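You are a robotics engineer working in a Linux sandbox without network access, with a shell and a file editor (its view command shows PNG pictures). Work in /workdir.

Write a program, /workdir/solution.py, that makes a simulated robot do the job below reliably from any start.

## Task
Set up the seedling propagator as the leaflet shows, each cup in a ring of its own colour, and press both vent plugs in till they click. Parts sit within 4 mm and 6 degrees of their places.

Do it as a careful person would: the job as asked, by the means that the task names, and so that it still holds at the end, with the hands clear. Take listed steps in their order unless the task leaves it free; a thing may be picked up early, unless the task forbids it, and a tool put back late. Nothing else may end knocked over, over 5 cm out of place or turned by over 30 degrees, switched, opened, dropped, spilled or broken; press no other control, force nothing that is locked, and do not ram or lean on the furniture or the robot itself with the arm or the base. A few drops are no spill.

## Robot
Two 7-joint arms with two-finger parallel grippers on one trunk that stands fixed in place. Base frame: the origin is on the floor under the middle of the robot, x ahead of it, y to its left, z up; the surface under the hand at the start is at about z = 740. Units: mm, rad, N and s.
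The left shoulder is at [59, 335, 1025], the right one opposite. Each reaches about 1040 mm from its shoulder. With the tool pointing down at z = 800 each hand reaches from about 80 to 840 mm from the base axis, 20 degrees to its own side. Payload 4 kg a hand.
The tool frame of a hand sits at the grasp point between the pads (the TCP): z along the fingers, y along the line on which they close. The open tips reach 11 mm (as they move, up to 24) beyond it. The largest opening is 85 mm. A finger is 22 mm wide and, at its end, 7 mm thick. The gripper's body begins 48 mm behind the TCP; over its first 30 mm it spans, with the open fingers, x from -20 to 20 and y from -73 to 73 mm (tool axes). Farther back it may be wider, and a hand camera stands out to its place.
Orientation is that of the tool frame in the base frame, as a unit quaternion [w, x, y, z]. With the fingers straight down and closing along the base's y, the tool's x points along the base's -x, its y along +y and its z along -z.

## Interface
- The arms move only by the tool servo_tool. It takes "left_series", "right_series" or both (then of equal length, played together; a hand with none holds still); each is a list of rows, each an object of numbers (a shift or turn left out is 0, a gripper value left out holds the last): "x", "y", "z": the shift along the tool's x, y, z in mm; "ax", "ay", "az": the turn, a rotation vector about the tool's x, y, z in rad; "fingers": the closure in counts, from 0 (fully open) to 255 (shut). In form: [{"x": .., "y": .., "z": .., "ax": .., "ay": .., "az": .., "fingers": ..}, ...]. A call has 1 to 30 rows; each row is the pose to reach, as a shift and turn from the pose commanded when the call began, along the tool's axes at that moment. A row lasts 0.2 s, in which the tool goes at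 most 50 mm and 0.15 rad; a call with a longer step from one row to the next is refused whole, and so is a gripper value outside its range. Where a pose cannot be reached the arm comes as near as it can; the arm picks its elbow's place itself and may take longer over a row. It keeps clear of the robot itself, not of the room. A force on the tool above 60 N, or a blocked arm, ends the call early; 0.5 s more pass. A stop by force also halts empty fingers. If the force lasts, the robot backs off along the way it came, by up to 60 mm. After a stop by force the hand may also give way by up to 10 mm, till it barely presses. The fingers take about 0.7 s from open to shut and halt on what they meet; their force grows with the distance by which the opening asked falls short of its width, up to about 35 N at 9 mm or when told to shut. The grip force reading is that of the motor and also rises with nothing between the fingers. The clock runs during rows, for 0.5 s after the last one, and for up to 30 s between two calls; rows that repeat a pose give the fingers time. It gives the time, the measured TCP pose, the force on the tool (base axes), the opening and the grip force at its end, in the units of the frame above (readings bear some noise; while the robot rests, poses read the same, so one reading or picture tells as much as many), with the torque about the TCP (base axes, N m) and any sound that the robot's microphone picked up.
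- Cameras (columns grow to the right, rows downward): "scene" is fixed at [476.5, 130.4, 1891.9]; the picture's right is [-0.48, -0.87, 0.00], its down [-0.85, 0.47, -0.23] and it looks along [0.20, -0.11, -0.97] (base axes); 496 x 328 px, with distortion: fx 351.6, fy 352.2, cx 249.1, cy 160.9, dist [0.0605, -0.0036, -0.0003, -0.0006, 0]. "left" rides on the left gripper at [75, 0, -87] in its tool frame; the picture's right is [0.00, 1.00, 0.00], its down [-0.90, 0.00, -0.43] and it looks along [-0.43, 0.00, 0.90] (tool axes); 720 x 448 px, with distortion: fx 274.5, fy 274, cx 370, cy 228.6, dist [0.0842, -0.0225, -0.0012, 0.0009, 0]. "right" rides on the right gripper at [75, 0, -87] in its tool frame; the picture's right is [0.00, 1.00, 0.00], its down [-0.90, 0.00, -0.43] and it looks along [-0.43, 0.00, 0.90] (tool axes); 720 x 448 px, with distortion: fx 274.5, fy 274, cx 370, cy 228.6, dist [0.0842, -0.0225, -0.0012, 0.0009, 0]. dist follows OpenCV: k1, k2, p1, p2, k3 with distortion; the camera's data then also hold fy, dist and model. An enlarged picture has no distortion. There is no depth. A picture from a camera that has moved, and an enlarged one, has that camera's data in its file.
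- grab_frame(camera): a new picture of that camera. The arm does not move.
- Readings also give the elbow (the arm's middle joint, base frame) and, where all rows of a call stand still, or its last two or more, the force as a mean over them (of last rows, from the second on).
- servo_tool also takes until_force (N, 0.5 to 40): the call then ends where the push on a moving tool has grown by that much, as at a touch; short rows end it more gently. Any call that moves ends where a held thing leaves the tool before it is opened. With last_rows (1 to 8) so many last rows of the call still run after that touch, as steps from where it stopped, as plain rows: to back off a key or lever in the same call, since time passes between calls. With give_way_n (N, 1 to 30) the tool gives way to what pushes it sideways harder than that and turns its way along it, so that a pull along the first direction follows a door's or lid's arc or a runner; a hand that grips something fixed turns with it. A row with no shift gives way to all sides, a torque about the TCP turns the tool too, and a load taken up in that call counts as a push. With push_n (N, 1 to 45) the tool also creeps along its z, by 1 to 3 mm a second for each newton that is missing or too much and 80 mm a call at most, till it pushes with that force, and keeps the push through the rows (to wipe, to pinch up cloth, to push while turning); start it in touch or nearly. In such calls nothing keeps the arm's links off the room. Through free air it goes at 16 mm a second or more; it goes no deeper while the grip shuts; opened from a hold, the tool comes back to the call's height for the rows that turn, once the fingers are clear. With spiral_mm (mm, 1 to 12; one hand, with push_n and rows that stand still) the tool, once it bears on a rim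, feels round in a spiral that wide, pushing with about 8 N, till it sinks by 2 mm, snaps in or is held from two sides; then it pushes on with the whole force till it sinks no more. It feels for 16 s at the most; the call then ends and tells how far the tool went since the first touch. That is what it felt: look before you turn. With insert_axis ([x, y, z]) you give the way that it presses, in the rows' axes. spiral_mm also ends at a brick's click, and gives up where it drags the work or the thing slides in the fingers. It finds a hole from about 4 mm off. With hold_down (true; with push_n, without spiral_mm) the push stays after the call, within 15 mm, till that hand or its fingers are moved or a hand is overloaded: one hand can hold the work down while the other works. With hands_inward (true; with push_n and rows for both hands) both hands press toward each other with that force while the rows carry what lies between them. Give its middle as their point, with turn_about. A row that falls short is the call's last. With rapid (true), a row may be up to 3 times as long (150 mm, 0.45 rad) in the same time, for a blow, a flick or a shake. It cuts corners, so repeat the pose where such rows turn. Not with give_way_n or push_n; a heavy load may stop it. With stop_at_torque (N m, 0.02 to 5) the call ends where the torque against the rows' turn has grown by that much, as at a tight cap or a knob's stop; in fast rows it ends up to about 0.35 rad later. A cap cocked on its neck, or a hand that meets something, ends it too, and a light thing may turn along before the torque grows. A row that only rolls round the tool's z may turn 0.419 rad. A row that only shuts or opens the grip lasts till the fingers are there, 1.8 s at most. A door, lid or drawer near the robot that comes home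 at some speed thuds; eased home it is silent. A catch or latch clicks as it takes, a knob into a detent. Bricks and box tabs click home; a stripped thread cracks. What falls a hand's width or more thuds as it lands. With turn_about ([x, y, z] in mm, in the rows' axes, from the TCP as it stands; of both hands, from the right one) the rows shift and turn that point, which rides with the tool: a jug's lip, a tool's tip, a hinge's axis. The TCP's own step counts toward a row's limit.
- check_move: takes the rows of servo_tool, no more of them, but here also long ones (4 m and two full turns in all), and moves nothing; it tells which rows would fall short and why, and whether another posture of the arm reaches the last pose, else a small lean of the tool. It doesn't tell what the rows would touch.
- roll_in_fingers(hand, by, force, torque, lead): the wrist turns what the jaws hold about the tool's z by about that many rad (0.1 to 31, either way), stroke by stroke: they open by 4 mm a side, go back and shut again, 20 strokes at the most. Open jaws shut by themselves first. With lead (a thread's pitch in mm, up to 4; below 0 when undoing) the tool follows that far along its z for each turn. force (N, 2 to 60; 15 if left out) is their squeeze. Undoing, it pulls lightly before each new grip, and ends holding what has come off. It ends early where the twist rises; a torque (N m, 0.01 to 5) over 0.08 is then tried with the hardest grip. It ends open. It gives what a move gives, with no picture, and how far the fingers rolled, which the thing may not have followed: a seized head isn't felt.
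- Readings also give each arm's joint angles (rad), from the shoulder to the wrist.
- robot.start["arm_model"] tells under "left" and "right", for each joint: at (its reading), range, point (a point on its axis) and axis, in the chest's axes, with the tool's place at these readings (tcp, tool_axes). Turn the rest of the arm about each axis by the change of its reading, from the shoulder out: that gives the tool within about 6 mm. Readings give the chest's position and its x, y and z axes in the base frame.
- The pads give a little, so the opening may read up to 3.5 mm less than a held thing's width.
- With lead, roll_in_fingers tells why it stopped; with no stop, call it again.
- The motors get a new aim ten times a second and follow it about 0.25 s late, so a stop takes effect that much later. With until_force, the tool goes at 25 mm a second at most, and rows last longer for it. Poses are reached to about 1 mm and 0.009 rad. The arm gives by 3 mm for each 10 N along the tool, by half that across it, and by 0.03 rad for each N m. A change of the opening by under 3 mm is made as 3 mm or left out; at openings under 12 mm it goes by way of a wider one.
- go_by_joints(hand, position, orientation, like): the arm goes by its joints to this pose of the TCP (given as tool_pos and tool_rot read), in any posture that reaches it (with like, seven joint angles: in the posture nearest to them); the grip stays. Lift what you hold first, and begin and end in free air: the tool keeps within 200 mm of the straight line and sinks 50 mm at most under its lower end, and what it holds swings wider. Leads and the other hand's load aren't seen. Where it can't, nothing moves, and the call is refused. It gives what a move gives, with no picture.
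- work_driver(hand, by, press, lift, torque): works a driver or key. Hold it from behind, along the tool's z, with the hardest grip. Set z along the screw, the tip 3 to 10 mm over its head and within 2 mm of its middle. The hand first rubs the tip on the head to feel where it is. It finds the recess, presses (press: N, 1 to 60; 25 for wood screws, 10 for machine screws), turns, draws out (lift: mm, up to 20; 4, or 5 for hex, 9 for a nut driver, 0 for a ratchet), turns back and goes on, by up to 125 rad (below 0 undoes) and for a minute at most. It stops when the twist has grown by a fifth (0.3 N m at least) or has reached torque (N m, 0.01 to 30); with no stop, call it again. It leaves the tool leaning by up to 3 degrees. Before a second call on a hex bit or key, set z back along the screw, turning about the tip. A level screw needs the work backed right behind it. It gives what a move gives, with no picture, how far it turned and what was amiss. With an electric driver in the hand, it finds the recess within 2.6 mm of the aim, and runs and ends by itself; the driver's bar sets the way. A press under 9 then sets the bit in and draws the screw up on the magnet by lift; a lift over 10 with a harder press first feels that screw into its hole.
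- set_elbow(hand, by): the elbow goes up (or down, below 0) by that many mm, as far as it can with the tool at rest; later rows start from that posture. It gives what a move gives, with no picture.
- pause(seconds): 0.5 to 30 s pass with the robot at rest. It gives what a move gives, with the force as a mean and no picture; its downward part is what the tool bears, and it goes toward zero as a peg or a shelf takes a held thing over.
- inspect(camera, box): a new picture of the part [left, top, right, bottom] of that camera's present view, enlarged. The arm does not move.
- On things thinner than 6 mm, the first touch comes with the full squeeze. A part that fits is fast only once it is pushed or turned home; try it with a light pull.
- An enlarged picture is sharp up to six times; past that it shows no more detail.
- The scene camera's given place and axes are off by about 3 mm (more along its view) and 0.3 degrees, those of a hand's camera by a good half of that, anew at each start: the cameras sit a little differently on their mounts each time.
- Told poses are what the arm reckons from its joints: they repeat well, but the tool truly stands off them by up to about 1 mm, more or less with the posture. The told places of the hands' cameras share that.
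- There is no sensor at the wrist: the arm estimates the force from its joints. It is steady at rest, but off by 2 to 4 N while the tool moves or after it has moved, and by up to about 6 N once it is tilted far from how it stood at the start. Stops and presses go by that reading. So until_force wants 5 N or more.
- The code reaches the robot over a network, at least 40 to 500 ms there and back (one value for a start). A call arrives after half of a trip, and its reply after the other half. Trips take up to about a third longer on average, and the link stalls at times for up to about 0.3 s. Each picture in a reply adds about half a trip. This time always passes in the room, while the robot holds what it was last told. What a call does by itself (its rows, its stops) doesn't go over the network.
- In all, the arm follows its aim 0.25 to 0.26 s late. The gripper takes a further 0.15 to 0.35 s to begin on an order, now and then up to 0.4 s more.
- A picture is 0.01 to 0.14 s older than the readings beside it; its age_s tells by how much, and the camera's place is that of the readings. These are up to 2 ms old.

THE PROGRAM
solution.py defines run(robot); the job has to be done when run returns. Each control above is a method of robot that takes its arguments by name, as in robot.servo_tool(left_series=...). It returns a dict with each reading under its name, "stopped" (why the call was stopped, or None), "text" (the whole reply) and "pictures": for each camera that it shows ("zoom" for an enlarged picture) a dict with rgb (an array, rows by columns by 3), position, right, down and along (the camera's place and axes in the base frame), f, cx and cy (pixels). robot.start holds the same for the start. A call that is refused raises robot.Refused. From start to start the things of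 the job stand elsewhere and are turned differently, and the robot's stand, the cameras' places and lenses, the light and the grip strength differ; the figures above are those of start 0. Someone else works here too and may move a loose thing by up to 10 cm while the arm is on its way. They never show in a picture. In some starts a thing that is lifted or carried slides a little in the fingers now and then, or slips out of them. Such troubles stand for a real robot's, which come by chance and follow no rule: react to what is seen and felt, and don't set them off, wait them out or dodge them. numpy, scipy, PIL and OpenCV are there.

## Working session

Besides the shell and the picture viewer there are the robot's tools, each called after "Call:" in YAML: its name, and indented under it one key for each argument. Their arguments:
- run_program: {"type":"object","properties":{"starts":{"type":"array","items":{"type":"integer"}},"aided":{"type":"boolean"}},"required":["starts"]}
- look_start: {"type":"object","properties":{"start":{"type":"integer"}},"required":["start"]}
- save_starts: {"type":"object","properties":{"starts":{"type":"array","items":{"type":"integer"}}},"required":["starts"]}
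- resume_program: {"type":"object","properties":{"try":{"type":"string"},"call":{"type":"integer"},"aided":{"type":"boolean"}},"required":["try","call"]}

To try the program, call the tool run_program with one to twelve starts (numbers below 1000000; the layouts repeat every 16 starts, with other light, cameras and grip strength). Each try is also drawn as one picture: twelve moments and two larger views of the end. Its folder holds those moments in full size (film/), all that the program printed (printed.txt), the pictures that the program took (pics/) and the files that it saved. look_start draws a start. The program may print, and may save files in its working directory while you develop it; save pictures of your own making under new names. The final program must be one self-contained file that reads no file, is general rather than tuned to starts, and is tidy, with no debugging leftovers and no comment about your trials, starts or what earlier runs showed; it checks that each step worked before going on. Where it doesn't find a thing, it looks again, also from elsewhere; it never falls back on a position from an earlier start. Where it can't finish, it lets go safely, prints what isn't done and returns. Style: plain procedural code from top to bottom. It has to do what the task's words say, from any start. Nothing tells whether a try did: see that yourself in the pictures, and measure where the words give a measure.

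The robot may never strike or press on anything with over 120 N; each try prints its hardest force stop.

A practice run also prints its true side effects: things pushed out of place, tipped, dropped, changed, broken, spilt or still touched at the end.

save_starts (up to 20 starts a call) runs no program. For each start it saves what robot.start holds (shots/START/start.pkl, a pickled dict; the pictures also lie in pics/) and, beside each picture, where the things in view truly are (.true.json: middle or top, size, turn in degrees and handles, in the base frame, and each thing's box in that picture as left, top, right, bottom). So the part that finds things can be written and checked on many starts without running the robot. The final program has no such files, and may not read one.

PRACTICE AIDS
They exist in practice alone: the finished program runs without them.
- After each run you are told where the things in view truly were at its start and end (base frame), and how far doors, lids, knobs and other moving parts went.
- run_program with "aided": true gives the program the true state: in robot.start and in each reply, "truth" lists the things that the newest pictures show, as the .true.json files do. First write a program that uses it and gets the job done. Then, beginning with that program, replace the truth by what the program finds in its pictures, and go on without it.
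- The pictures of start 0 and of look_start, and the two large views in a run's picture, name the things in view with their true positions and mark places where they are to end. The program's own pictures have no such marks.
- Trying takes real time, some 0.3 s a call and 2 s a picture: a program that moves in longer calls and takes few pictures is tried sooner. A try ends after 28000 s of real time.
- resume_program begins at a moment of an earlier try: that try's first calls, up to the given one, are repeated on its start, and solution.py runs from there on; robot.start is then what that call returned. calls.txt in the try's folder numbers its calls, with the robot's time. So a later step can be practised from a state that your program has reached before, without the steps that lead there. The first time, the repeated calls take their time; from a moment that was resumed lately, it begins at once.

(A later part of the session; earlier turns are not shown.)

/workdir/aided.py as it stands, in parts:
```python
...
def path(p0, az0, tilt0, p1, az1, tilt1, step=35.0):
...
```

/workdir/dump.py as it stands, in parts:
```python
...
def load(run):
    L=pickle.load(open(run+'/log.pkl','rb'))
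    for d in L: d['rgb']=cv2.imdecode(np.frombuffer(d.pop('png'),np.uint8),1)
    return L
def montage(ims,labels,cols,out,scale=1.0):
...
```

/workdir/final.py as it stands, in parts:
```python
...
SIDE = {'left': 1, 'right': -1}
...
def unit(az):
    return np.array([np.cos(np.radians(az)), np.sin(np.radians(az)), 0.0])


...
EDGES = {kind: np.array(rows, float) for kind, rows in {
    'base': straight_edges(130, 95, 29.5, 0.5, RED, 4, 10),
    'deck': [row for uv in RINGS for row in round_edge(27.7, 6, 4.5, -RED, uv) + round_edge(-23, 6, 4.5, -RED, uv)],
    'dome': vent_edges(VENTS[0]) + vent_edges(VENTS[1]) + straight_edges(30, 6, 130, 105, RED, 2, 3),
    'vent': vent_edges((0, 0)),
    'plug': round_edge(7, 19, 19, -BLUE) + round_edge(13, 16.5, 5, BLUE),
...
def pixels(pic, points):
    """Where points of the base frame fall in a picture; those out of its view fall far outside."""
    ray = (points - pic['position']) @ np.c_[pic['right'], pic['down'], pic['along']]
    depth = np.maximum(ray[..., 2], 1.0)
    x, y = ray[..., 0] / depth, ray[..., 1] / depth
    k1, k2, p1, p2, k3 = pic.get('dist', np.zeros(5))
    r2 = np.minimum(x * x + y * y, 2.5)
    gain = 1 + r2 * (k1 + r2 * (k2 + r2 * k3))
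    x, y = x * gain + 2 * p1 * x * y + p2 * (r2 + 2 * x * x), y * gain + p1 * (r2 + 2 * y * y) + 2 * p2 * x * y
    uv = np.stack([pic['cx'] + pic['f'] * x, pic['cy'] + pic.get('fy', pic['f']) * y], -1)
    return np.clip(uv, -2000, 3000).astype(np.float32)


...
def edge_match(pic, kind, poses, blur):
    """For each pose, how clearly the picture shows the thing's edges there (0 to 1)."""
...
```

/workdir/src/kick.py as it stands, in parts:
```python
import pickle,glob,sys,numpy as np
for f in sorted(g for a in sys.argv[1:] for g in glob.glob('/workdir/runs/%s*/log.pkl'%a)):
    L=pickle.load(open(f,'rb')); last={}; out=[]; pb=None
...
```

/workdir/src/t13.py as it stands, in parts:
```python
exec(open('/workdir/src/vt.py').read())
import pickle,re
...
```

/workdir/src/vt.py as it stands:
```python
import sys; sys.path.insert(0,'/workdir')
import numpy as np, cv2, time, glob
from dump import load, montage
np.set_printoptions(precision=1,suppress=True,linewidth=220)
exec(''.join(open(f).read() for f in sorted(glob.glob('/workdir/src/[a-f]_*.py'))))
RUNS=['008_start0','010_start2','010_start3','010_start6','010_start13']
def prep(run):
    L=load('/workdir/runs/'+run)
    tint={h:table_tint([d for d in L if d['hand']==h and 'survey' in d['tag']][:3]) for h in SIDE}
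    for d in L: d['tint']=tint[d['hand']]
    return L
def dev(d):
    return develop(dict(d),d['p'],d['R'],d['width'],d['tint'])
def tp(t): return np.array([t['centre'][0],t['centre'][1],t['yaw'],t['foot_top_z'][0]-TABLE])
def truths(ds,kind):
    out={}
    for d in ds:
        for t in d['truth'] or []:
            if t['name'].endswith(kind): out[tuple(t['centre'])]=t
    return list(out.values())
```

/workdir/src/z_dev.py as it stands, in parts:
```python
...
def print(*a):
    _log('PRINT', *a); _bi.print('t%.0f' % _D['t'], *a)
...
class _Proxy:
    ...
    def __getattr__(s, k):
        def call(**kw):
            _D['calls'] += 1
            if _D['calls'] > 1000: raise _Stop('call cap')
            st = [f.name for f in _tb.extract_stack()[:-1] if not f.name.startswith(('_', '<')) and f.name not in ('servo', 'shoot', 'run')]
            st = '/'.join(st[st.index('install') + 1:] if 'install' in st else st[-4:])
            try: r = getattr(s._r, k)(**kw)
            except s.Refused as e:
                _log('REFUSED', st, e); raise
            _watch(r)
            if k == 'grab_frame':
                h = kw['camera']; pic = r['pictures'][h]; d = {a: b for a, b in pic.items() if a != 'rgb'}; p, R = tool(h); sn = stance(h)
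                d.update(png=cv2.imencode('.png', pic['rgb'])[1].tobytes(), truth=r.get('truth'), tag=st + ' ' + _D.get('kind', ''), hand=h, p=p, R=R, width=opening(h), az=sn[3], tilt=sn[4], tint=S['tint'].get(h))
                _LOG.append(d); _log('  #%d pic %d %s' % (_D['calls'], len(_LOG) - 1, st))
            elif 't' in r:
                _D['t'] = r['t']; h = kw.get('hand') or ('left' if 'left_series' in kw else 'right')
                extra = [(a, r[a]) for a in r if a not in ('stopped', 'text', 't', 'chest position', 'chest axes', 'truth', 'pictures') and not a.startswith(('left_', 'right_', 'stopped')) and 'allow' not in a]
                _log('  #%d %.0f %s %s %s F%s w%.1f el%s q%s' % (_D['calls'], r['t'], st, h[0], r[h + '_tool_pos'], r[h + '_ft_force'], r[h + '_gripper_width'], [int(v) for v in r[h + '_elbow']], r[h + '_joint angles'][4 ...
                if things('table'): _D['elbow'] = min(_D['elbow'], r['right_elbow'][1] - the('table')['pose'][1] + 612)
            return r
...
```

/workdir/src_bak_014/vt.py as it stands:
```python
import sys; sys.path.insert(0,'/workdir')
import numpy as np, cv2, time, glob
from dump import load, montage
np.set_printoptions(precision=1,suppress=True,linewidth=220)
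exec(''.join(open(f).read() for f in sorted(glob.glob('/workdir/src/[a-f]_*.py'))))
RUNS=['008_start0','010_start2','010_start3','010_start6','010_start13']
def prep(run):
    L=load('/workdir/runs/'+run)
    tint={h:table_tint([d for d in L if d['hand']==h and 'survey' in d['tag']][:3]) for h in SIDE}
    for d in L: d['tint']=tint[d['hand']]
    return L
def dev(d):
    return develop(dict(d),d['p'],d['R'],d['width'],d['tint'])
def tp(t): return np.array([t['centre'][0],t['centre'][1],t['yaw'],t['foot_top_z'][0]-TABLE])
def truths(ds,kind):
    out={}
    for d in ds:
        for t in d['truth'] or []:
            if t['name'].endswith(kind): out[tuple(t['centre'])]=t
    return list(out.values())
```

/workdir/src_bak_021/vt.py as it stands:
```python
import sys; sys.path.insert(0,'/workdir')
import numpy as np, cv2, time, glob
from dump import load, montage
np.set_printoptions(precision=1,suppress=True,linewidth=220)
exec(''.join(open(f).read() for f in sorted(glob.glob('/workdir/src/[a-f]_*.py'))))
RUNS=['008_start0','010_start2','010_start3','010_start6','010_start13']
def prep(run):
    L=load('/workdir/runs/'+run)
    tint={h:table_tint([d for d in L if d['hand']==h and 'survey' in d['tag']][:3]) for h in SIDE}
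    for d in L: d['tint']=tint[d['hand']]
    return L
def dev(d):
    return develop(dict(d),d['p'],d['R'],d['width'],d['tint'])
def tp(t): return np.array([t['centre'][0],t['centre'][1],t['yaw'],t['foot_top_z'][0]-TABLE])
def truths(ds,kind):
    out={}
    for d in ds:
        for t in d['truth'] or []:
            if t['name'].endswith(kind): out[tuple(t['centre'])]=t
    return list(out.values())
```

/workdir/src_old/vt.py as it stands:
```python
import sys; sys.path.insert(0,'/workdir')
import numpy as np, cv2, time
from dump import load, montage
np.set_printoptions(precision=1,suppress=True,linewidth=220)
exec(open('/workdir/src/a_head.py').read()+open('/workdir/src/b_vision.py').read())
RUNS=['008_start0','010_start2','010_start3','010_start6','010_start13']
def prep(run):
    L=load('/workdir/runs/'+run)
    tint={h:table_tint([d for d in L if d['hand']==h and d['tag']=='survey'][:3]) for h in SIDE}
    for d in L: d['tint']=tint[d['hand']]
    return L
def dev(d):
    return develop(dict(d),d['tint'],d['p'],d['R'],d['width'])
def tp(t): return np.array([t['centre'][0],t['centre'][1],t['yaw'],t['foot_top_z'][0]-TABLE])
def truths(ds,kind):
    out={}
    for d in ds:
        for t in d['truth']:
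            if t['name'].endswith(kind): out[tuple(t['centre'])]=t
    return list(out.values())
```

```bash
cd /workdir; cat > src/t14.py <<'E'
import re,glob,collections,sys
T=collections.defaultdict(lambda:[0,0])
for f in sorted(glob.glob('runs/%s*/log.txt'%sys.argv[1])):
    for l in open(f):
        if not l.startswith('EXP'): continue
        k=float(re.search(r'kick (\S+)',l)[1])
        if l.startswith('EXP dome'):
            m=re.match(r'EXP dome off \((.*?)\) step (\S+) short (\S+)',l); key=('dome',m[2],'rim' if float(m[3])>6 else 'in', 'centred' if m[1]=='0, 0' else 'off')
        elif l.startswith('EXP plug'): key=('plug',l.split()[3])
        else: key=tuple(l.split()[1:3])
        T[key][0]+=1; T[key][1]+=k>3
        if k>3 or (key[0]=='plug' and float(re.search(r'tilt (\S+)',l)[1])>3): print(f[5:16],l.strip()[:170])
for k in sorted(T): print(k,T[k])
E
python3 src/t14.py 022 | head -70
```

```text
022_start65 EXP dome off (0, 0) step 4 short 15 true [-1.  1.] own [ 0.5 -0.3] kick 106.0 n 6 maxz 806.0 base [781. -42. -91.   0.]
022_start66 EXP dome off (0, -2) step 4 short 10 true [ 1. -4.] own [ 0.7 -5.2] kick 156.0 n 5 maxz 807.0 base [767.   0. -92.   0.]
022_start66 EXP dome off (0, 0) step 1.5 short 9 true [1. 0.] own [-5.7 -4. ] kick 15.0 n 5 maxz 807.0 base [767.   1. -92.   0.]
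022_start75 EXP dome off (-3, 0) step 1.5 short 14 true [-7.  1.] own [-3.   0.2] kick 30.0 n 6 maxz 791.0 base [772. -96. -90.   0.]
022_start75 EXP dome off (0, 0) step 1.5 short 13 true [-7. -1.] own [-2.4 -1.5] kick 165.0 n 6 maxz 791.0 base [ 770. -100.  -90.    0.]
022_start75 EXP plug end 3 off [0. 0.] short 3.7 moved [0. 0.] z 130.0 tilt 4 kick 0.0 n 6 maxz 791.0 base [ 776. -107.  -90.    0.]
022_start75 EXP plug end 0.5 off [0. 0.] short -0.7 moved [1. 0.] z 130.0 tilt 4 kick 0.0 n 6 maxz 791.0 base [ 776. -107.  -90.    0.]
022_start75 EXP plug end -1 off [-0.  0.] short 1.0 moved [1. 0.] z 130.0 tilt 4 kick 0.0 n 6 maxz 791.0 base [ 776. -106.  -90.    0.]
022_start75 EXP plug end 3 off [-0. -0.] short 0.2 moved [-1.  2.] z 130.0 tilt 4 kick 1.0 n 6 maxz 791.0 base [ 776. -106.  -89.    0.]
022_start75 EXP plug end 0.5 off [0. 0.] short 0.1 moved [0. 0.] z 130.0 tilt 4 kick 0.0 n 6 maxz 791.0 base [ 776. -106.  -89.    0.]
022_start75 EXP plug end -1 off [0. 0.] short 1.5 moved [0. 0.] z 130.0 tilt 4 kick 0.0 n 6 maxz 791.0 base [ 776. -106.  -89.    0.]
022_start75 EXP plug end 3 off [-1.  0.] short 0.0 moved [1. 1.] z 130.0 tilt 4 kick 0.0 n 6 maxz 791.0 base [ 776. -106.  -89.    0.]
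022_start75 EXP plug end 0.5 off [-0. -1.] short 0.8 moved [0. 0.] z 130.0 tilt 4 kick 0.0 n 6 maxz 791.0 base [ 776. -106.  -89.    0.]
022_start75 EXP plug end -1 off [1. 0.] short 1.2 moved [0. 0.] z 130.0 tilt 4 kick 0.0 n 6 maxz 791.0 base [ 776. -106.  -89.    0.]
022_start75 EXP plug end 3 off [0. 1.] short 0.4 moved [ 0. -1.] z 130.0 tilt 4 kick 0.0 n 6 maxz 791.0 base [ 776. -106.  -89.    0.]
022_start75 EXP plug end 0.5 off [-1.  0.] short 1.6 moved [0. 0.] z 130.0 tilt 4 kick 0.0 n 6 maxz 791.0 base [ 776. -106.  -89.    0.]
022_start75 EXP plug end -1 off [-0. -1.] short 4.8 moved [3. 2.] z 132.0 tilt 4 kick 0.0 n 6 maxz 791.0 base [ 776. -106.  -89.    0.]
('dome', '1.5', 'in', 'centred') [16, 0]
('dome', '1.5', 'in', 'off') [23, 0]
('dome', '1.5', 'rim', 'centred') [12, 2]
('dome', '1.5', 'rim', 'off') [89, 1]
('dome', '4', 'in', 'centred') [15, 0]
('dome', '4', 'in', 'off') [23, 0]
('dome', '4', 'rim', 'centred') [13, 1]
('dome', '4', 'rim', 'off') [89, 1]
('plug', '-1') [38, 0]
('plug', '0.5') [38, 0]
('plug', '3') [39, 0]
('press', 'again') [45, 0]
('press', 'first') [9, 0]
```

```bash
cd /workdir; for s in 65 75; do echo "== $s"; grep -a "^EXP dome" runs/022_start$s/log.txt | cut -c10-125 | head -34 | tail -$([ $s = 65 ] && echo 34 || echo 14) | head -22; done; echo; grep -a "^EXP plug" runs/022_start64/log.txt runs/022_start66/log.txt | cut -c12-150 | tail -12; for s in 63 64 66 68 73; do grep -a "^EXP dome off (0, 0)" runs/022_start$s/log.txt | cut -c10-125 | head -2; done
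```

```text
== 65
off (0, 0) step 4 short 15 true [-1.  1.] own [ 0.5 -0.3] kick 106.0 n 6 maxz 806.0 base [781. -42. -91.   0.]
off (3, 0) step 4 short 15 true [ 3. -1.] own [11.3  1.2] kick 3.0 n 6 maxz 806.0 base [787. -45. -89.   0.]
off (0, 2) step 4 short 15 true [0. 3.] own [15.3  2. ] kick 2.0 n 6 maxz 806.0 base [791. -47. -88.   0.]
off (-3, 0) step 4 short 15 true [-3.  1.] own [15.8 -2.8] kick 2.0 n 6 maxz 805.0 base [793. -48. -87.   0.]
off (0, 0) step 4 short 15 true [0. 2.] own [20.6 -2.6] kick 2.0 n 6 maxz 805.0 base [798. -50. -86.   0.]
off (2, 0) step 4 short 16 true [2. 0.] own [28.1 -6.3] kick 1.0 n 6 maxz 805.0 base [798. -50. -86.   0.]
off (0, 3) step 4 short 16 true [0. 4.] own [23.7 -2.1] kick 0.0 n 6 maxz 805.0 base [798. -50. -86.   0.]
off (-2, 0) step 4 short 13 true [-1.  0.] own [23.3 -6.4] kick 0.0 n 6 maxz 805.0 base [798. -50. -86.   0.]
off (0, -3) step 4 short 15 true [ 1. -3.] own [24.1 -9.5] kick 1.0 n 6 maxz 805.0 base [798. -50. -86.   0.]
off (0, -2) step 4 short 14 true [ 1. -2.] own [24.3 -8. ] kick 1.0 n 6 maxz 805.0 base [798. -50. -86.   0.]
off (0, 0) step 1.5 short 14 true [1. 0.] own [24.8 -6.9] kick 0.0 n 6 maxz 805.0 base [798. -50. -86.   0.]
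off (3, 0) step 1.5 short 9 true [4. 1.] own [28.3 -4.3] kick 1.0 n 6 maxz 805.0 base [797. -50. -86.   0.]
off (0, 2) step 1.5 short 16 true [0. 3.] own [22.5 -2.3] kick 0.0 n 6 maxz 805.0 base [797. -50. -86.   0.]
off (-3, 0) step 1.5 short 13 true [-1.  0.] own [21.5 -6.3] kick 1.0 n 6 maxz 805.0 base [797. -50. -86.   0.]
off (0, 0) step 1.5 short 9 true [1. 2.] own [22.4 -4.6] kick 1.0 n 6 maxz 805.0 base [797. -48. -87.   0.]
off (2, 0) step 1.5 short 7 true [3. 1.] own [25.1 -3.9] kick 0.0 n 6 maxz 805.0 base [797. -48. -87.   0.]
off (0, 3) step 1.5 short 15 true [0. 5.] own [20.8  1.3] kick 1.0 n 6 maxz 805.0 base [797. -47. -87.   0.]
off (-2, 0) step 1.5 short 7 true [1. 1.] own [21.9 -3. ] kick 1.0 n 6 maxz 805.0 base [795. -45. -88.   0.]
off (0, -3) step 1.5 short 8 true [ 3. -1.] own [22.4 -3.1] kick 1.0 n 6 maxz 805.0 base [794. -45. -88.   0.]
off (0, -2) step 1.5 short 8 true [ 2. -1.] own [21.1 -2.4] kick 1.0 n 6 maxz 805.0 base [794. -45. -88.   0.]
off (0, 0) step 4 short 14 true [1. 3.] own [19.3  1.4] kick 1.0 n 6 maxz 805.0 base [794. -45. -88.   0.]
off (3, 0) step 4 short 6 true [6. 1.] own [24.9 -1.8] kick 1.0 n 6 maxz 805.0 base [794. -44. -88.   0.]
== 75
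off (0, 0) step 4 short 17 true [-4. -2.] own [  1.4 -12.2] kick 0.0 n 6 maxz 791.0 base [ 773. -106.  -90.    0.]
off (3, 0) step 4 short 16 true [ 0. -2.] own [  5.  -12.3] kick 0.0 n 6 maxz 791.0 base [ 773. -106.  -90.    0.]
off (0, 2) step 4 short 14 true [-6.  2.] own [-0.  -9.1] kick 0.0 n 6 maxz 791.0 base [ 773. -106.  -90.    0.]
off (-3, 0) step 4 short 17 true [-9.  0.] own [ -2.8 -12.8] kick 1.0 n 6 maxz 792.0 base [ 773. -106.  -90.    0.]
off (0, 0) step 4 short 17 true [-6. -1.] own [  0.3 -13.2] kick 0.0 n 6 maxz 791.0 base [ 773. -106.  -90.    0.]
off (2, 0) step 4 short 17 true [-3.  0.] own [  3. -12.] kick 0.0 n 6 maxz 791.0 base [ 773. -106.  -90.    0.]
off (0, 3) step 4 short 17 true [-5.  3.] own [ 0.6 -9.3] kick 0.0 n 6 maxz 791.0 base [ 773. -104.  -90.    0.]
off (-2, 0) step 4 short 17 true [-7.  0.] own [ -1.3 -10.8] kick 0.0 n 6 maxz 791.0 base [ 773. -104.  -90.    0.]
off (0, -3) step 4 short 17 true [-5. -3.] own [  0.6 -13.6] kick 1.0 n 6 maxz 791.0 base [ 774. -106.  -90.    0.]
off (0, -2) step 4 short 17 true [-6. -3.] own [  0.7 -15.3] kick 1.0 n 6 maxz 791.0 base [ 774. -107.  -90.    0.]
off (0, 0) step 1.5 short 17 true [-5.  0.] own [  2.1 -13.6] kick 0.0 n 6 maxz 791.0 base [ 774. -107.  -90.    0.]
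off (3, 0) step 1.5 short 17 true [-2.  1.] own [  4.4 -12.1] kick 0.0 n 6 maxz 791.0 base [ 774. -107.  -90.    0.]
off (0, 2) step 1.5 short 17 true [-5.  2.] own [  2. -11.] kick 0.0 n 6 maxz 791.0 base [ 774. -107.  -90.    0.]
off (-3, 0) step 1.5 short 17 true [-8.  0.] own [ -1.4 -13.6] kick 0.0 n 6 maxz 791.0 base [ 774. -107.  -90.    0.

art64/log.txt:EXP plug end 0.5 off [-0. -1.] short -0.1 moved [0. 0.] z 125.0 tilt 0 kick 0.0 n 6 maxz 791.0 base [771. -45. -90.   0.]
art64/log.txt:EXP plug end -1 off [1. 0.] short 1.1 moved [0. 0.] z 125.0 tilt 0 kick 0.0 n 6 maxz 791.0 base [771. -45. -90.   0.]
art64/log.txt:EXP plug end 3 off [0. 1.] short -0.8 moved [0. 0.] z 125.0 tilt 0 kick 0.0 n 6 maxz 791.0 base [771. -45. -90.   0.]
art64/log.txt:EXP plug end 0.5 off [-1.  0.] short 0.2 moved [1. 0.] z 125.0 tilt 0 kick 0.0 n 6 maxz 791.0 base [771. -45. -90.   0.]
art64/log.txt:EXP plug end -1 off [-0. -1.] short 1.7 moved [0. 0.] z 125.0 tilt 0 kick 0.0 n 6 maxz 791.0 base [771. -45. -90.   0.]
art64/log.txt:EXP plug end 3 off [0. 0.] short -0.1 moved [0. 0.] z 125.0 tilt 0 kick 0.0 n 6 maxz 791.0 base [771. -45. -90.   0.]
art64/log.txt:EXP plug end 0.5 off [0. 0.] short 0.3 moved [0. 0.] z 125.0 tilt 0 kick 0.0 n 6 maxz 791.0 base [771. -45. -90.   0.]
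art64/log.txt:EXP plug end -1 off [-0.  0.] short 1.6 moved [0. 0.] z 125.0 tilt 0 kick 0.0 n 6 maxz 791.0 base [771. -45. -90.   0.]
art64/log.txt:EXP plug end 3 off [-0. -0.] short -0.2 moved [ 0. -1.] z 125.0 tilt 0 kick 0.0 n 6 maxz 791.0 base [771. -45. -90.   0.]
art64/log.txt:EXP plug end 0.5 off [0. 0.] short 0.4 moved [0. 0.] z 125.0 tilt 0 kick 0.0 n 6 maxz 791.0 base [771. -45. -90.   0.]
art64/log.txt:EXP plug end -1 off [0. 0.] short 0.9 moved [0. 0.] z 125.0 tilt 0 kick 0.0 n 6 maxz 791.0 base [771. -45. -90.   0.]
art64/log.txt:EXP plug end 3 off [-1.  0.] short -0.2 moved [26. 18.] z 123.0 tilt 0 kick 0.0 n 6 maxz 791.0 base [771. -46. -90.   0.]
off (0, 0) step 4 short 1 true [-1.  1.] own [-0.3  0. ] kick 0.0 n 6 maxz 791.0 base [772. -45. -90.   0.]
off (0, 0) step 4 short 1 true [0. 2.] own [-0.5  0.5] kick 0.0 n 6 maxz 791.0 base [772. -45. -90.   0.]
off (0, 0) step 4 short 13 true [-2.  0.] own [-1.6 -0.1] kick 0.0 n 6 maxz 791.0 base [772. -45. -90.   0.]
off (0, 0) step 4 short 2 true [-1. -1.] own [ 0.7 -0.7] kick 0.0 n 6 maxz 791.0 base [772. -45. -90.   0.]
off (0, 0) step 4 short 1 true [0. 2.] own [0.5 1.1] kick 0.0 n 6 maxz 791.0 base [773.   4. -90.   0.]
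off (0, 0) step 4 short 1 true [0. 0.] own [ 0.2 -0.9] kick 1.0 n 6 maxz 791.0 base [773.   4. -90.   0.]
off (0, 0) step 4 short 1 true [ 2. -1.] own [ 1.3 -0.4] kick 0.0 n 6 maxz 791.0 base [822. -96. -90.   0.]
off (0, 0) step 4 short 1 true [ 1. -1.] own [ 0.6 -0.1] kick 0.0 n 6 maxz 791.0 base [822. -96. -90.   0.]
off (0, 0) step 4 short 1 true [0. 1.] own [-0.4  0.1] kick 0.0 n 6 maxz 791.0 base [822.   6. -90.   0.]
off (0, 0) step 4 short 1 true [0. 0.] own [ 0.8 -0.6] kick 0.0 n 6 maxz 791.0 base [822.   6. -90.   0.]
```

```bash
cd /workdir; f=runs/022_start67/log.txt; n=$(grep -an "PRINT Looking" $f | head -1 | cut -d: -f1); sed -n "$((n-26)),$((n+34))p" $f | cut -c1-190 | grep -v "survey/"
```

```text
  #75 155 pick/move r [499.6, 167.6, 819.9] F[1.1, -1.5, 0.9] w38.1 el[262, -103, 1316] q[0.098, 0.38, -0.154]  
  #76 157 pick/feel_down/feel_down/move r [498.3, 167.4, 783.2] F[0.9, -0.8, 3.0] w38.1 el[274, -90, 1296] q[0.096, 0.297, -0.157]  
    FELT10 short -0.6 miss [-0.6 -0.2] 
  #77 pic 19 pick/look
    fit leg 0.39 [503.3 171.6   0.    0. ] err [ 0.3 -0.4  0.   0. ] tilt 0
  #78 158 pick/fingers r [498.6, 167.5, 784.0] F[0.8, -0.8, 3.1] w14.7 el[274, -90, 1296] q[0.096, 0.297, -0.157]  
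  #79 160 pick/move r [498.3, 167.7, 808.9] F[0.5, -3.5, 0.7] w14.7 el[264, -99, 1309] q[0.098, 0.358, -0.157]  
  #80 163 aim/hover/travel/move r [651.2, -93.5, 885.2] F[2.4, -1.8, -0.8] w14.7 el[275, -167, 1347] q[-0.005, 0.55, -0.48]  
  #81 pic 20 aim/look
    fit leg 0.41 [658.1 -95.  -46.5 101.2] err [ 0.1 -1.   0.  -0.8] tilt 0
    fit base 0.57 [771.4   1.  -90.4   0. ] err [-0.6 -5.  -0.4  0. ] tilt 0
    fit base 0.46 [781.8   1.  -90.1   0. ] err [ 9.8 -5.  -0.1  0. ] tilt 0
    fit socket 0.69 [707.9 -94.6 -90.4   0. ] err [-1.6 -1.6  0.   0. ] tilt 0
  #82 165 lower/lower/move r [700.6, -93.7, 886.0] F[0.4, -1.3, -1.3] w14.7 el[309, -170, 1324] q[-0.026, 0.634, -0.429]  
  #83 169 lower/lower/feel_down/feel_down/move r [701.0, -92.7, 799.3] F[0.8, -3.1, 0.8] w14.7 el[337, -149, 1284] q[-0.033, 0.456, -0.454]  
    FELT10 short -0.7 miss [-0.   0.2] leg true off [-1.5  0. ] yaw 0 z 15 tilt 0
  #84 171 lower/lower/touch_down/feel_down/feel_down/move r [700.7, -92.5, 787.9] F[0.6, -2.8, 0.6] w14.7 el[344, -150, 1277] q[-0.04, 0.447, -0.449]  
    FELT4 short 0.9 miss [-0.3  0.4] leg true off [ 0.2 -0.1] yaw 0 z 4 tilt 1
  #85 172 let_go/fingers r [700.6, -92.5, 786.8] F[0.5, -2.0, -0.1] w23.2 el[345, -150, 1277] q[-0.04, 0.445, -0.449]  
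  #86 174 let_go/move r [701.4, -93.0, 857.3] F[0.9, -2.7, 2.2] w23.2 el[321, -165, 1310] q[-0.028, 0.592, -0.435]  
  #87 175 seated/travel/move r [669.9, -92.0, 897.8] F[3.3, -2.5, 0.9] w84.8 el[284, -170, 1343] q[0.0, 0.62, -0.473]  
  #88 pic 21 seated/look
    fit base 0.48 [768.    0.6 -90.2   0. ] err [-3.  -5.4  0.8  0. ] tilt 0
    fit base 0.47 [767.9   0.1 -90.4   0. ] err [-3.1 -5.9  0.6  0. ] tilt 0
    fit leg 0.58 [706.2 -93.7 -90.2   4. ] err [-0.8 -1.7  0.   0. ] tilt 0
    fit leg 0.58 [706.3 -93.7   0.    4. ] err [-0.7 -1.7  0.   0. ] tilt 0
PRINT Looking again, as the leg does not sit in its place
  #89 177 withdraw/fingers r [670.0, -92.0, 897.7] F[3.4, -2.3, 0.9] w84.8 el[284, -170, 1343] q[0.0, 0.62, -0.473]  
  #90 179 withdraw/move r [670.6, -91.9, 980.4] F[1.1, -1.8, 0.4] w84.8 el[261, -187, 1365] q[0.012, 0.831, -0.456]  
  #91 182 make_room/park/travel/move r [479.9, -369.9, 999.4] F[1.7, -3.3, 0.5] w84.8 el[82, -332, 1445] q[-0.15, 0.588, 0.267]  
  #93 pic 22 survey
  #95 pic 23 survey
  #97 pic 24 survey
  #98 193 make_room/park/travel/move l [479.5, 369.6, 1000.0] F[-0.2, 0.5, 0.1] w85.1 el[90, 297, 1443] q[-0.323, 0.62, 0.456]  
  #100 pic 25 survey
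  #102 pic 26 survey
  #104 pic 27 survey
STOCK table [840.  10. -90.   0.] None; leaflet [917.5  45.  -96.    0. ] None; base [767.5   5.  -90.    0. ] None; leg [830. 104. -90.   4.] 0; leg [830. -94. -90.   4.] 1; leg [705. 104. 
PLAN leg [942.5 245.    0.    0. ] -> [705. -94. -90.   4.] effort 107.4 left [-5.5 40. ] [-91.3  40. ] 15 0.1s
  #105 224 make_room/park/travel/move r [481.2, -371.6, 999.8] F[1.0, -3.7, 1.3] w84.8 el[88, -323, 1444] q[-0.201, 0.604, 0.323]  
  #106 228 pick/travel/move l [900.9, 250.6, 890.6] F[-1.1, 0.0, 0.2] w85.1 el[410, 203, 1221] q[-0.997, 0.642, 0.539]  
  #107 pic 28 pick/look
    fit leg 0.24 [941.  242.1   0.    0. ] err [105.  138.1   0.   -4. ] tilt 0
    fit leg 0.24 [941.  242.1   0.    0. ] err [105.  138.1   0.   -4. ] tilt 0
  #108 232 pick/move l [929.4, 242.7, 819.0] F[-1.1, -0.5, -0.2] w38.4 el[440, 208, 1159] q[-1.045, 0.607, 0.518]  
  #109 234 pick/feel_down/feel_down/move l [929.7, 242.8, 814.3] F[-0.4, 0.2, -0.7] w38.4 el[441, 208, 1155] q[-1.03, 0.611, 0.503] stopped in row 3 (left hand): the force on the tool change
    FELT10 short 31.5 miss [-0.  -0.4] 
PRINT Looking again, as something is in the way at the leg
  #110 235 withdraw/fingers l [929.7, 242.5, 814.5] F[-1.0, 0.2, -1.1] w46.4 el[441, 208, 1155] q[-1.031, 0.609, 0.504]  
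  #111 237 withdraw/move l [928.8, 243.0, 923.9] F[-0.8, -1.1, -0.4] w46.4 el[424, 215, 1203] q[-0.92, 0.789, 0.377]  
  #113 pic 29 survey
  #115 pic 30 survey
```

```bash
cd /workdir; f=runs/022_start73/log.txt; n=$(grep -an "PRINT Looking" $f | head -1 | cut -d: -f1); sed -n "$((n-30)),$((n+3))p" $f | cut -c1-170 | grep -v "survey/"; f=runs/022_start65/log.txt; n=$(grep -an "^EXP dome" $f | head -1 | cut -d: -f1); sed -n "$((n-14)),$((n))p" $f | cut -c1-220
```

```text
  #87 182 sight_base/travel/move r [749.3, 6.8, 885.0] F[1.1, 0.0, 0.0] w85.2 el[300, -98, 1281] q[0.218, 0.456, -0.806]  
  #88 pic 22 sight_base/look
    fit base 0.47 [820.4   4.5 -89.9   0. ] err [-1.6 -1.5  0.1  0. ] tilt 0
    fit base 0.47 [820.4   4.5 -89.9   0. ] err [-1.6 -1.5  0.1  0. ] tilt 0
  #89 186 pick/travel/move r [795.8, -267.2, 895.8] F[-0.3, -0.5, -1.2] w85.2 el[346, -230, 1317] q[0.208, 0.279, -0.599]  
  #90 pic 23 pick/look
    fit deck 0.78 [ 874.3 -284.1 -101.4    0. ] err [2.3 0.9 0.6 0. ] tilt 0
    fit deck 0.78 [ 874.3 -284.1 -101.4    0. ] err [2.3 0.9 0.6 0. ] tilt 0
  #91 191 pick/move r [866.5, -282.2, 803.0] F[-0.5, -0.6, -0.9] w70.5 el[419, -242, 1227] q[0.175, 0.284, -0.562]  
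  #92 193 pick/feel_down/feel_down/move r [867.5, -282.8, 771.1] F[-0.2, -0.2, -0.9] w70.5 el[428, -242, 1206] q[0.171, 0.232, -0.567]  
    FELT10 short 0.3 miss [ 0.2 -0.1] 
  #93 pic 24 pick/look
    fit deck 0.73 [ 874.4 -284.9 -101.4    0. ] err [2.4 0.1 0.6 0. ] tilt 0
  #94 195 pick/fingers r [867.4, -283.6, 771.2] F[-0.8, -1.6, 0.2] w50.1 el[428, -242, 1206] q[0.171, 0.234, -0.565]  
  #95 197 pick/move r [867.2, -283.4, 796.0] F[0.9, -1.2, -1.5] w50.1 el[422, -244, 1223] q[0.175, 0.265, -0.552]  
  #96 200 aim/hover/travel/move r [753.1, 4.0, 838.7] F[0.8, -0.9, -2.0] w50.1 el[311, -84, 1256] q[0.206, 0.358, -0.831]  
  #97 pic 25 aim/look
    fit deck 0.74 [761.    5.  -90.   67.5] err [2.  1.  0.  0.5] tilt 0
    fit base 0.34 [820.9   4.4 -89.8   0. ] err [-1.1 -1.6  0.2  0. ] tilt 0
    fit base 0.48 [818.1  12.6 -89.8   0. ] err [-3.9  6.6  0.2  0. ] tilt 0
  #98 204 aim/hover/travel/move r [750.0, 10.7, 838.8] F[1.6, -1.4, -0.7] w50.1 el[308, -80, 1255] q[0.204, 0.361, -0.829]  
  #99 pic 26 aim/look
    fit deck 0.74 [757.9  12.  -89.5  67.6] err [1.9 1.  0.5 0.6] tilt 0
    fit base 0.35 [818.8  12.9 -90.    0. ] err [-3.2  6.9  0.   0. ] tilt 0
    fit base 0.50 [819.8   3.9 -89.7   0. ] err [-2.2 -2.1  0.3  0. ] tilt 0
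  #100 206 aim/hover/travel/move r [751.1, 2.6, 839.9] F[-0.2, -0.2, -1.8] w50.1 el[309, -83, 1257] q[0.199, 0.361, -0.822]  
  #101 pic 27 aim/look
    fit deck 0.74 [759.5   3.6 -89.9  68.7] err [2.5 0.6 0.1 0.7] tilt 0
    fit base 0.35 [820.2   3.1 -89.6   0. ] err [-1.8 -2.9  0.4  0. ] tilt 0
    fit base 0.49 [818.3  12.  -89.6   0. ] err [-3.7  6.   0.4  0. ] tilt 0
PRINT Looking again, as the place for the deck does not keep still
  #102 211 withdraw/travel/move r [868.8, -282.6, 811.7] F[0.7, -0.2, -1.5] w50.1 el[417, -247, 1230] q[0.169, 0.298, -0.538]  
  #103 214 withdraw/feel_down/feel_down/move r [869.6, -283.1, 771.8] F[-0.8, 0.4, -0.4] w50.1 el[429, -241, 1205] q[0.162, 0.234, -0.557] stopped in row 5 (right hand): 
    FELT10 short 0.6 miss [ 0.8 -0.5] deck true off [  53. -290.] yaw -12 z 0 tilt 0
    fit dome 0.63 [798.1 290.3 -97.3   0. ] err [ 0.1  1.3 -0.3  0. ] tilt 0
  #247 576 pick/fingers l [792.4, 291.3, 870.8] F[-2.0, 2.7, 4.8] w60.0 el[361, 340, 1317] q[-0.239, 0.134, 0.34]  
  #248 578 pick/move l [792.5, 291.3, 895.5] F[-1.0, 0.6, -1.3] w60.0 el[350, 333, 1328] q[-0.236, 0.204, 0.323]  
  #249 583 aim/hover/travel/move l [766.6, -43.0, 979.1] F[-1.1, 1.4, -2.3] w60.0 el[288, 86, 1280] q[-0.061, 0.754, -0.579]  
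  #250 pic 61 aim/look
    fit dome 0.63 [772.9 -41.9 -90.4 108.2] err [ 0.9  0.1 -0.4  0.2] tilt 1
    fit base 0.56 [772.  -43.3 -90.3   0. ] err [ 0.   0.7 -0.3  0. ] tilt 0
    fit base 0.36 [705.   39.7 -90.7   0. ] err [-67.   83.7  -0.7   0. ] tilt 0
  #251 585 lower/move l [766.4, -45.6, 979.2] F[-0.3, 2.0, -2.9] w60.0 el[287, 82, 1278] q[-0.056, 0.761, -0.599]  
  #252 587 lower/move l [765.6, -44.6, 907.3] F[0.3, -0.1, -0.3] w60.0 el[293, 66, 1254] q[-0.058, 0.592, -0.639]  
  #253 588 lower/settle/move l [766.1, -45.7, 906.4] F[0.1, 0.9, 2.6] w60.0 el[294, 66, 1255] q[-0.059, 0.583, -0.635]  
  #254 590 lower/settle/move l [766.1, -45.0, 904.6] F[0.7, 1.8, 3.0] w60.0 el[294, 67, 1254] q[-0.061, 0.59, -0.634]  
  #255 591 lower/feel_down/move l [766.2, -44.5, 903.3] F[1.8, 1.2, 1.2] w60.0 el[294, 66, 1254] q[-0.059, 0.578, -0.637] stopped in row 3 (left hand): the force on the tool changed by as much as was asked; the commanded
  #256 592 lower/move l [766.1, -44.7, 905.2] F[2.1, 1.3, -0.1] w60.0 el[295, 65, 1251] q[-0.054, 0.611, -0.637]  
EXP dome off (0, 0) step 4 short 15 true [-1.  1.] own [ 0.5 -0.3] kick 106.0 n 6 maxz 806.0 base [781. -42. -91.   0.]
```

```bash
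cd /workdir; cat > src/m.py <<'E'
import sys; sys.path.insert(0,'/workdir')
from dump import *; import glob
ims=[];lab=[]
for a in sys.argv[1:]:
    r,ii=a.split(':'); L=load(glob.glob('/workdir/runs/'+r.replace('_','_start'))[0])
    for i in ii.split(','): ims.append(L[int(i)]['rgb']); lab.append('%s %s %s'%(r,i,L[int(i)]['tag']))
n=len(ims); cols=2 if n<=6 else 3 if n<=12 else 4
montage(ims,lab,cols,'/workdir/pics/m0.png',{2:1,3:0.7,4:0.5}[cols])
E
python3 src/m.py 022_67:20,21,28 022_73:22,25,26
```

```text
(no output)
```

View /workdir/pics/m0.png

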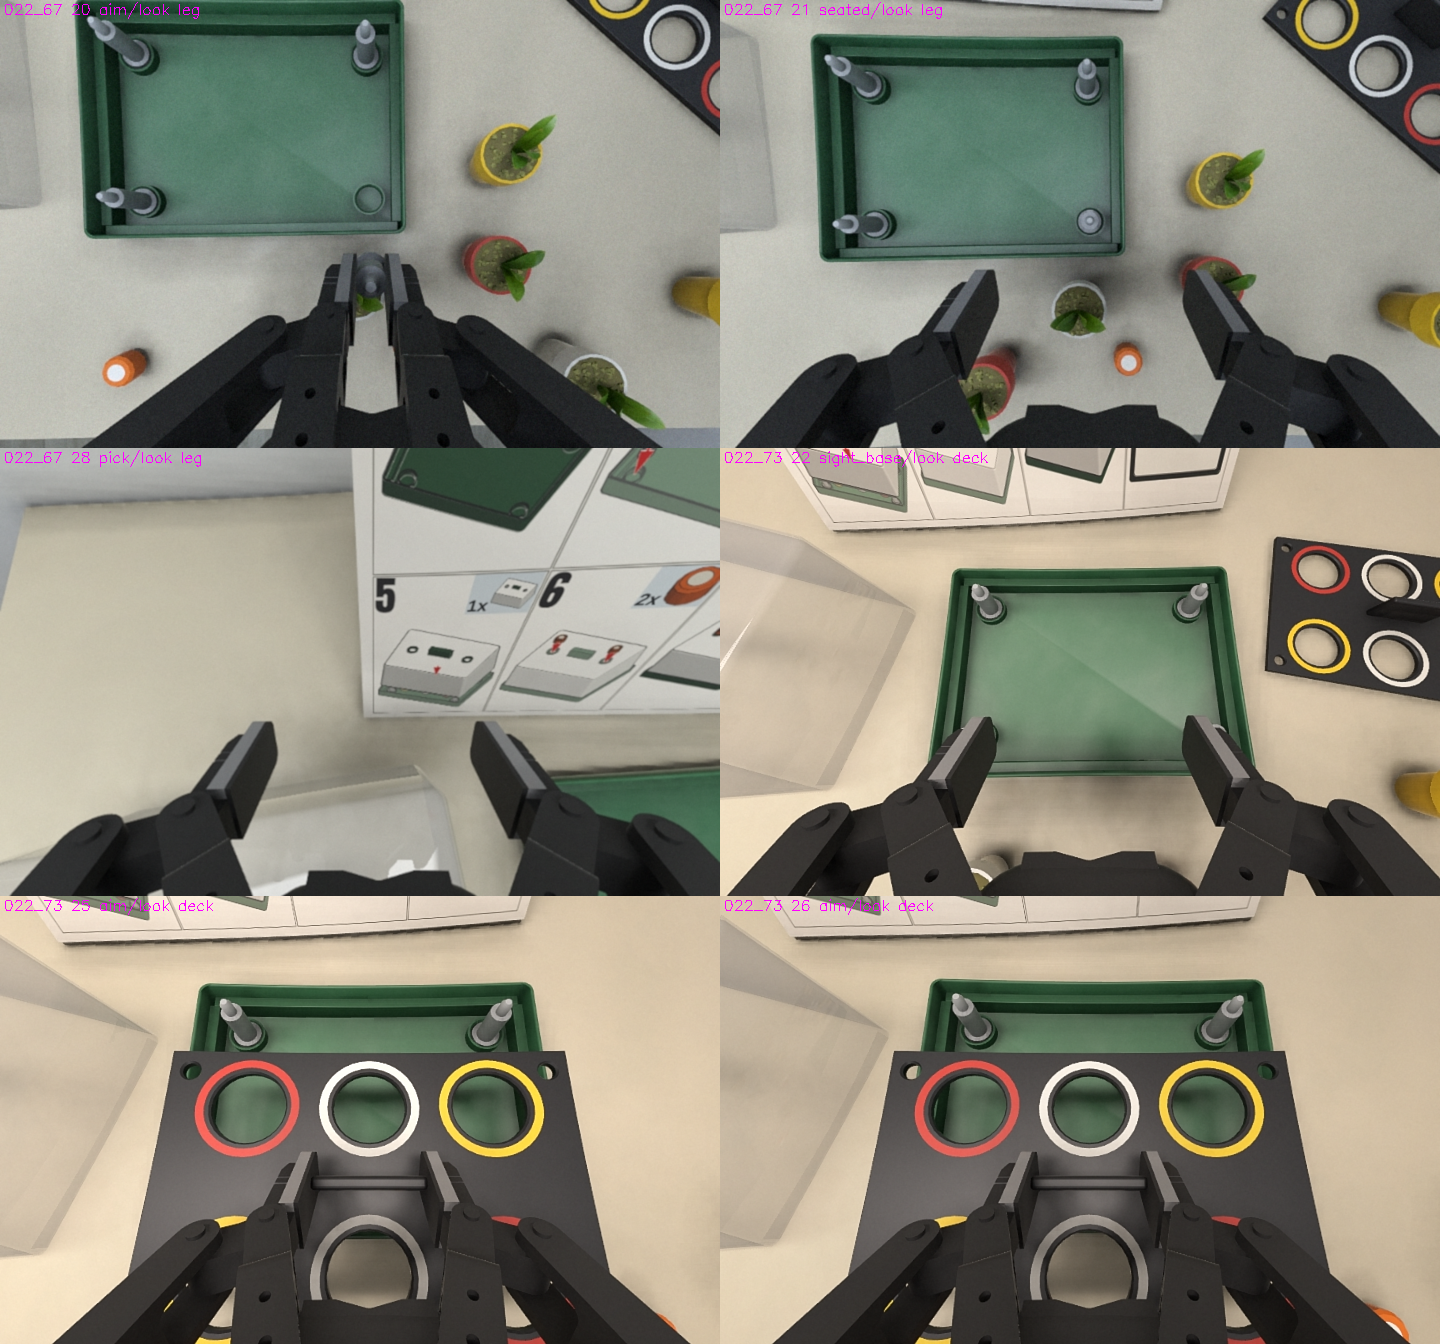

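```bash
cd /workdir; cat > src/t15.py <<'E'
exec(open('/workdir/src/vt.py').read())
L=load('runs/022_start67')
for i in (8,12,16,20,21):
    d=L[i]; pic=dev(d); t=tp(truths([d],'base')[0]); t[3]=0
    print(i,d['tag'],t,'cam',pic['position'],'f',pic['f'],pic.get('fy'),pic.get('dist'))
    E=EDGES['base'].copy()
    for nm,sel in (('+u',E[:,2]>0),('-u',E[:,2]<0),('+v',E[:,3]>0),('-v',E[:,3]<0)):
        EDGES['x']=E[sel]; n=E[sel][0,2]*unit(t[2])+E[sel][0,3]*unit(t[2]+90)
        ds=np.arange(-10,10.1,1); poses=t+np.c_[ds[:,None]*n[:2],ds*0,ds*0]
        print('   ',nm,n[:2],(edge_match(pic,'x',poses,0.3)*100).astype(int))
E
python3 src/t15.py
```

```text
8 aim/look leg [773.   5. -90.   0.] cam [796.3  98.6 948.1] f 274.5 274.0 [ 0.1 -0.  -0.   0.   0. ]
    +u [ 0. -1.] [0 0 0 0 0 0 0 0 0 0 0 0 0 0 0 0 0 0 0 0 0]
    -u [-0.  1.] [ 0  0  0  0  2 17 45 47 50 55 39 15 13 15 11  7  5  3  1  1  4]
    +v [1. 0.] [ 0  0  0  0 12 26 47 51 63 70 53 15  5  3  2  1  1  1  1  1  1]
    -v [-1.  0.] [0 0 0 0 0 0 0 0 0 0 0 0 0 0 0 0 0 0 0 0 0]
12 aim/look leg [773.   5. -90.   0.] cam [768.2 -62.3 950.1] f 274.5 274.0 [ 0.1 -0.  -0.   0.   0. ]
    +u [ 0. -1.] [ 0  0  0  0  1  1 15 35 45 46 56 57 37 16 14 15 13 10  8  7  7]
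    -u [-0.  1.] [5 4 2 2 2 1 0 0 0 0 0 0 0 0 0 0 0 0 0 0 0]
    +v [1. 0.] [ 0  0  9 12 24 47 55 59 67 58 25  3  3  2  2  2  2  1  1  1  0]
    -v [-1.  0.] [0 0 0 0 0 0 0 0 0 0 0 0 0 0 0 0 0 0 0 0 0]
16 aim/look leg [772.   6. -90.   0.] cam [658.5 104.5 953.3] f 274.5 274.0 [ 0.1 -0.  -0.   0.   0. ]
    +u [ 0. -1.] [ 5  5  4  3  4  5  9 24 33 39 44 38 18  2  1  0  0  0  0  0  0]
    -u [-0.  1.] [ 0  0  0  1  5 29 52 56 63 60 36 16 15 15 12  9  7  4  3  3  3]
    +v [1. 0.] [ 3  4  5  6 15 30 36 19  0  0  0  0  0  0  0  0  0  0  0  0  0]
    -v [-1.  0.] [ 0  0  0  0  5 13  7  1 32 51 50 37 21 13 12 11 10 10  9  6  4]
20 aim/look leg [772.   6. -90.   0.] cam [682.1 -95.8 995.3] f 274.5 274.0 [ 0.1 -0.  -0.   0.   0. ]
    +u [ 0. -1.] [32 10  0  0  0  0  1 10 49 48 53 59 50 31 26 25 22 20 19 18 18]
    -u [-0.  1.] [69 75 74 59 24  6  5  4  3  5  6  5  3  1  0  1  1  1  1  1  1]
    +v [1. 0.] [33  0  0  0  0  0  0  0  0  0  0  0  0  0  0  0  0  0  0  0  0]
    -v [-1.  0.] [37 30  8  0  0  1  3  5 22 53 63 61 41 17 13 12  9  7  7  6  5]
21 seated/look leg [771.   6. -91.   0.] cam [ 701.2  -93.5 1007.6] f 274.5 274.0 [ 0.1 -0.  -0.   0.   0. ]
    +u [-0. -1.] [32 22  3  0  0  0  3 11 38 52 52 55 52 38 30 29 27 23 21 20 19]
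    -u [0. 1.] [70 76 75 61 24  6  7  7  5  3  4  6  6  4  1  1  1  0  1  0  0]
    +v [ 1. -0.] [19 41 59 66 69 67 51 23  9  7  7  2  0  0  1  3  5  5  4  4  6]
    -v [-1.  0.] [37 10  0  0  0  0  3 20 52 61 64 55 33 11  8  8  6  5  5  5  4]
```

```bash
cd /workdir; cat > src/t16.py <<'E'
exec(open('/workdir/src/vt.py').read())
import pickle
np.set_printoptions(precision=4)
for f in sorted(glob.glob('runs/022*/log.pkl')):
    L=pickle.load(open(f,'rb'))
    for h in SIDE:
        d=[d for d in L if d['hand']==h][0]
        print(f[5:16],h,d['f'],d['fy'],d['cx'],d['cy'],d['dist'],np.round(d['R'].T@(d['position']-d['p']),1),np.round(d['R'].T@d['along'],3),[k for k in d if k not in ('png','truth')] if f.endswith('63/log.pkl') and h=='left' else '')
E
python3 src/t16.py; cat runs/022_start67/pics/$(ls runs/022_start67/pics | grep right.json | head -3 | tail -1)
```

```text
022_start63 left 274.5 274.0 370.0 228.6 [ 0.0842 -0.0225 -0.0012  0.0009  0.    ] [ 74.4  -0.5 -87.2] [-0.431  0.002  0.902] ['position', 'right', 'down', 'along', 'f', 'cx', 'cy', 'fy', 'dist', 'model', 'age_s', 'tag', 'hand', 'p', 'R', 'width', 'az', 'tilt', 'tint']
022_start63 right 274.5 274.0 370.0 228.6 [ 0.0842 -0.0225 -0.0012  0.0009  0.    ] [ 75.4   0.2 -85.5] [-0.431  0.001  0.903] 
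022_start64 left 274.5 274.0 370.0 228.6 [ 0.0842 -0.0225 -0.0012  0.0009  0.    ] [ 74.7   0.  -87.3] [-0.432  0.001  0.902] 
022_start64 right 274.5 274.0 370.0 228.6 [ 0.0842 -0.0225 -0.0012  0.0009  0.    ] [ 75.2  -0.1 -86.1] [-0.432  0.     0.902] 
022_start65 left 274.5 274.0 370.0 228.6 [ 0.0842 -0.0225 -0.0012  0.0009  0.    ] [ 75.3  -0.6 -87.3] [-0.431 -0.002  0.902] 
022_start65 right 274.5 274.0 370.0 228.6 [ 0.0842 -0.0225 -0.0012  0.0009  0.    ] [ 74.2   0.9 -86.4] [-0.432 -0.001  0.902] 
022_start66 left 274.5 274.0 370.0 228.6 [ 0.0842 -0.0225 -0.0012  0.0009  0.    ] [ 74.9  -0.4 -87.1] [-0.43  -0.001  0.903] 
022_start66 right 274.5 274.0 370.0 228.6 [ 0.0842 -0.0225 -0.0012  0.0009  0.    ] [ 75.4   0.6 -85.7] [-0.43   0.001  0.903] 
022_start67 left 274.5 274.0 370.0 228.6 [ 0.0842 -0.0225 -0.0012  0.0009  0.    ] [ 74.8  -0.6 -87.2] [-0.431  0.001  0.902] 
022_start67 right 274.5 274.0 370.0 228.6 [ 0.0842 -0.0225 -0.0012  0.0009  0.    ] [ 74.5   0.8 -86.2] [-0.433 -0.001  0.902] 
022_start68 left 274.5 274.0 370.0 228.6 [ 0.0842 -0.0225 -0.0012  0.0009  0.    ] [ 75.    0.1 -87.2] [-0.431  0.002  0.902] 
022_start68 right 274.5 274.0 370.0 228.6 [ 0.0842 -0.0225 -0.0012  0.0009  0.    ] [ 73.9  -0.7 -86.5] [-0.429 -0.     0.903] 
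022_start73 left 274.5 274.0 370.0 228.6 [ 0.0842 -0.0225 -0.0012  0.0009  0.    ] [ 74.2  -0.4 -87.6] [-0.43   0.002  0.903] 
022_start73 right 274.5 274.0 370.0 228.6 [ 0.0842 -0.0225 -0.0012  0.0009  0.    ] [ 75.3  -0.7 -85.8] [-0.43   0.001  0.903] 
022_start75 left 274.5 274.0 370.0 228.6 [ 0.0842 -0.0225 -0.0012  0.0009  0.    ] [ 75.2  -0.5 -86.9] [-0.431  0.001  0.902] 
022_start75 right 274.5 274.0 370.0 228.6 [ 0.0842 -0.0225 -0.0012  0.0009  0.    ] [ 73.9   0.6 -86.6] [-0.431 -0.001  0.902] 
022_start76 left 274.5 274.0 370.0 228.6 [ 0.0842 -0.0225 -0.0012  0.0009  0.    ] [ 74.3  -0.  -87.3] [-0.43  -0.001  0.903] 
022_start76 right 274.5 274.0 370.0 228.6 [ 0.0842 -0.0225 -0.0012  0.0009  0.    ] [ 75.3  -0.4 -86.2] [-0.429 -0.001  0.903] 
022_start79 left 274.5 274.0 370.0 228.6 [ 0.0842 -0.0225 -0.0012  0.0009  0.    ] [ 75.5   0.3 -86.8] [-0.432 -0.001  0.902] 
022_start79 right 274.5 274.0 370.0 228.6 [ 0.0842 -0.0225 -0.0012  0.0009  0.    ] [ 73.5   0.1 -86.5] [-0.434 -0.002  0.901] 
{"position": [736.9, -389.4, 1165.0], "right": [0.0018, -1.0, 0.0002], "down": [-0.9583, -0.0018, -0.2858], "along": [0.2858, 0.0003, -0.9583], "f": 274.5, "cx": 370.0, "cy": 228.6, "fy": 274.0, "dist": [0.0842, -0.0225, -0.0012, 0.0009, 0], "model": "radial", "age_s": 0.048}
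```

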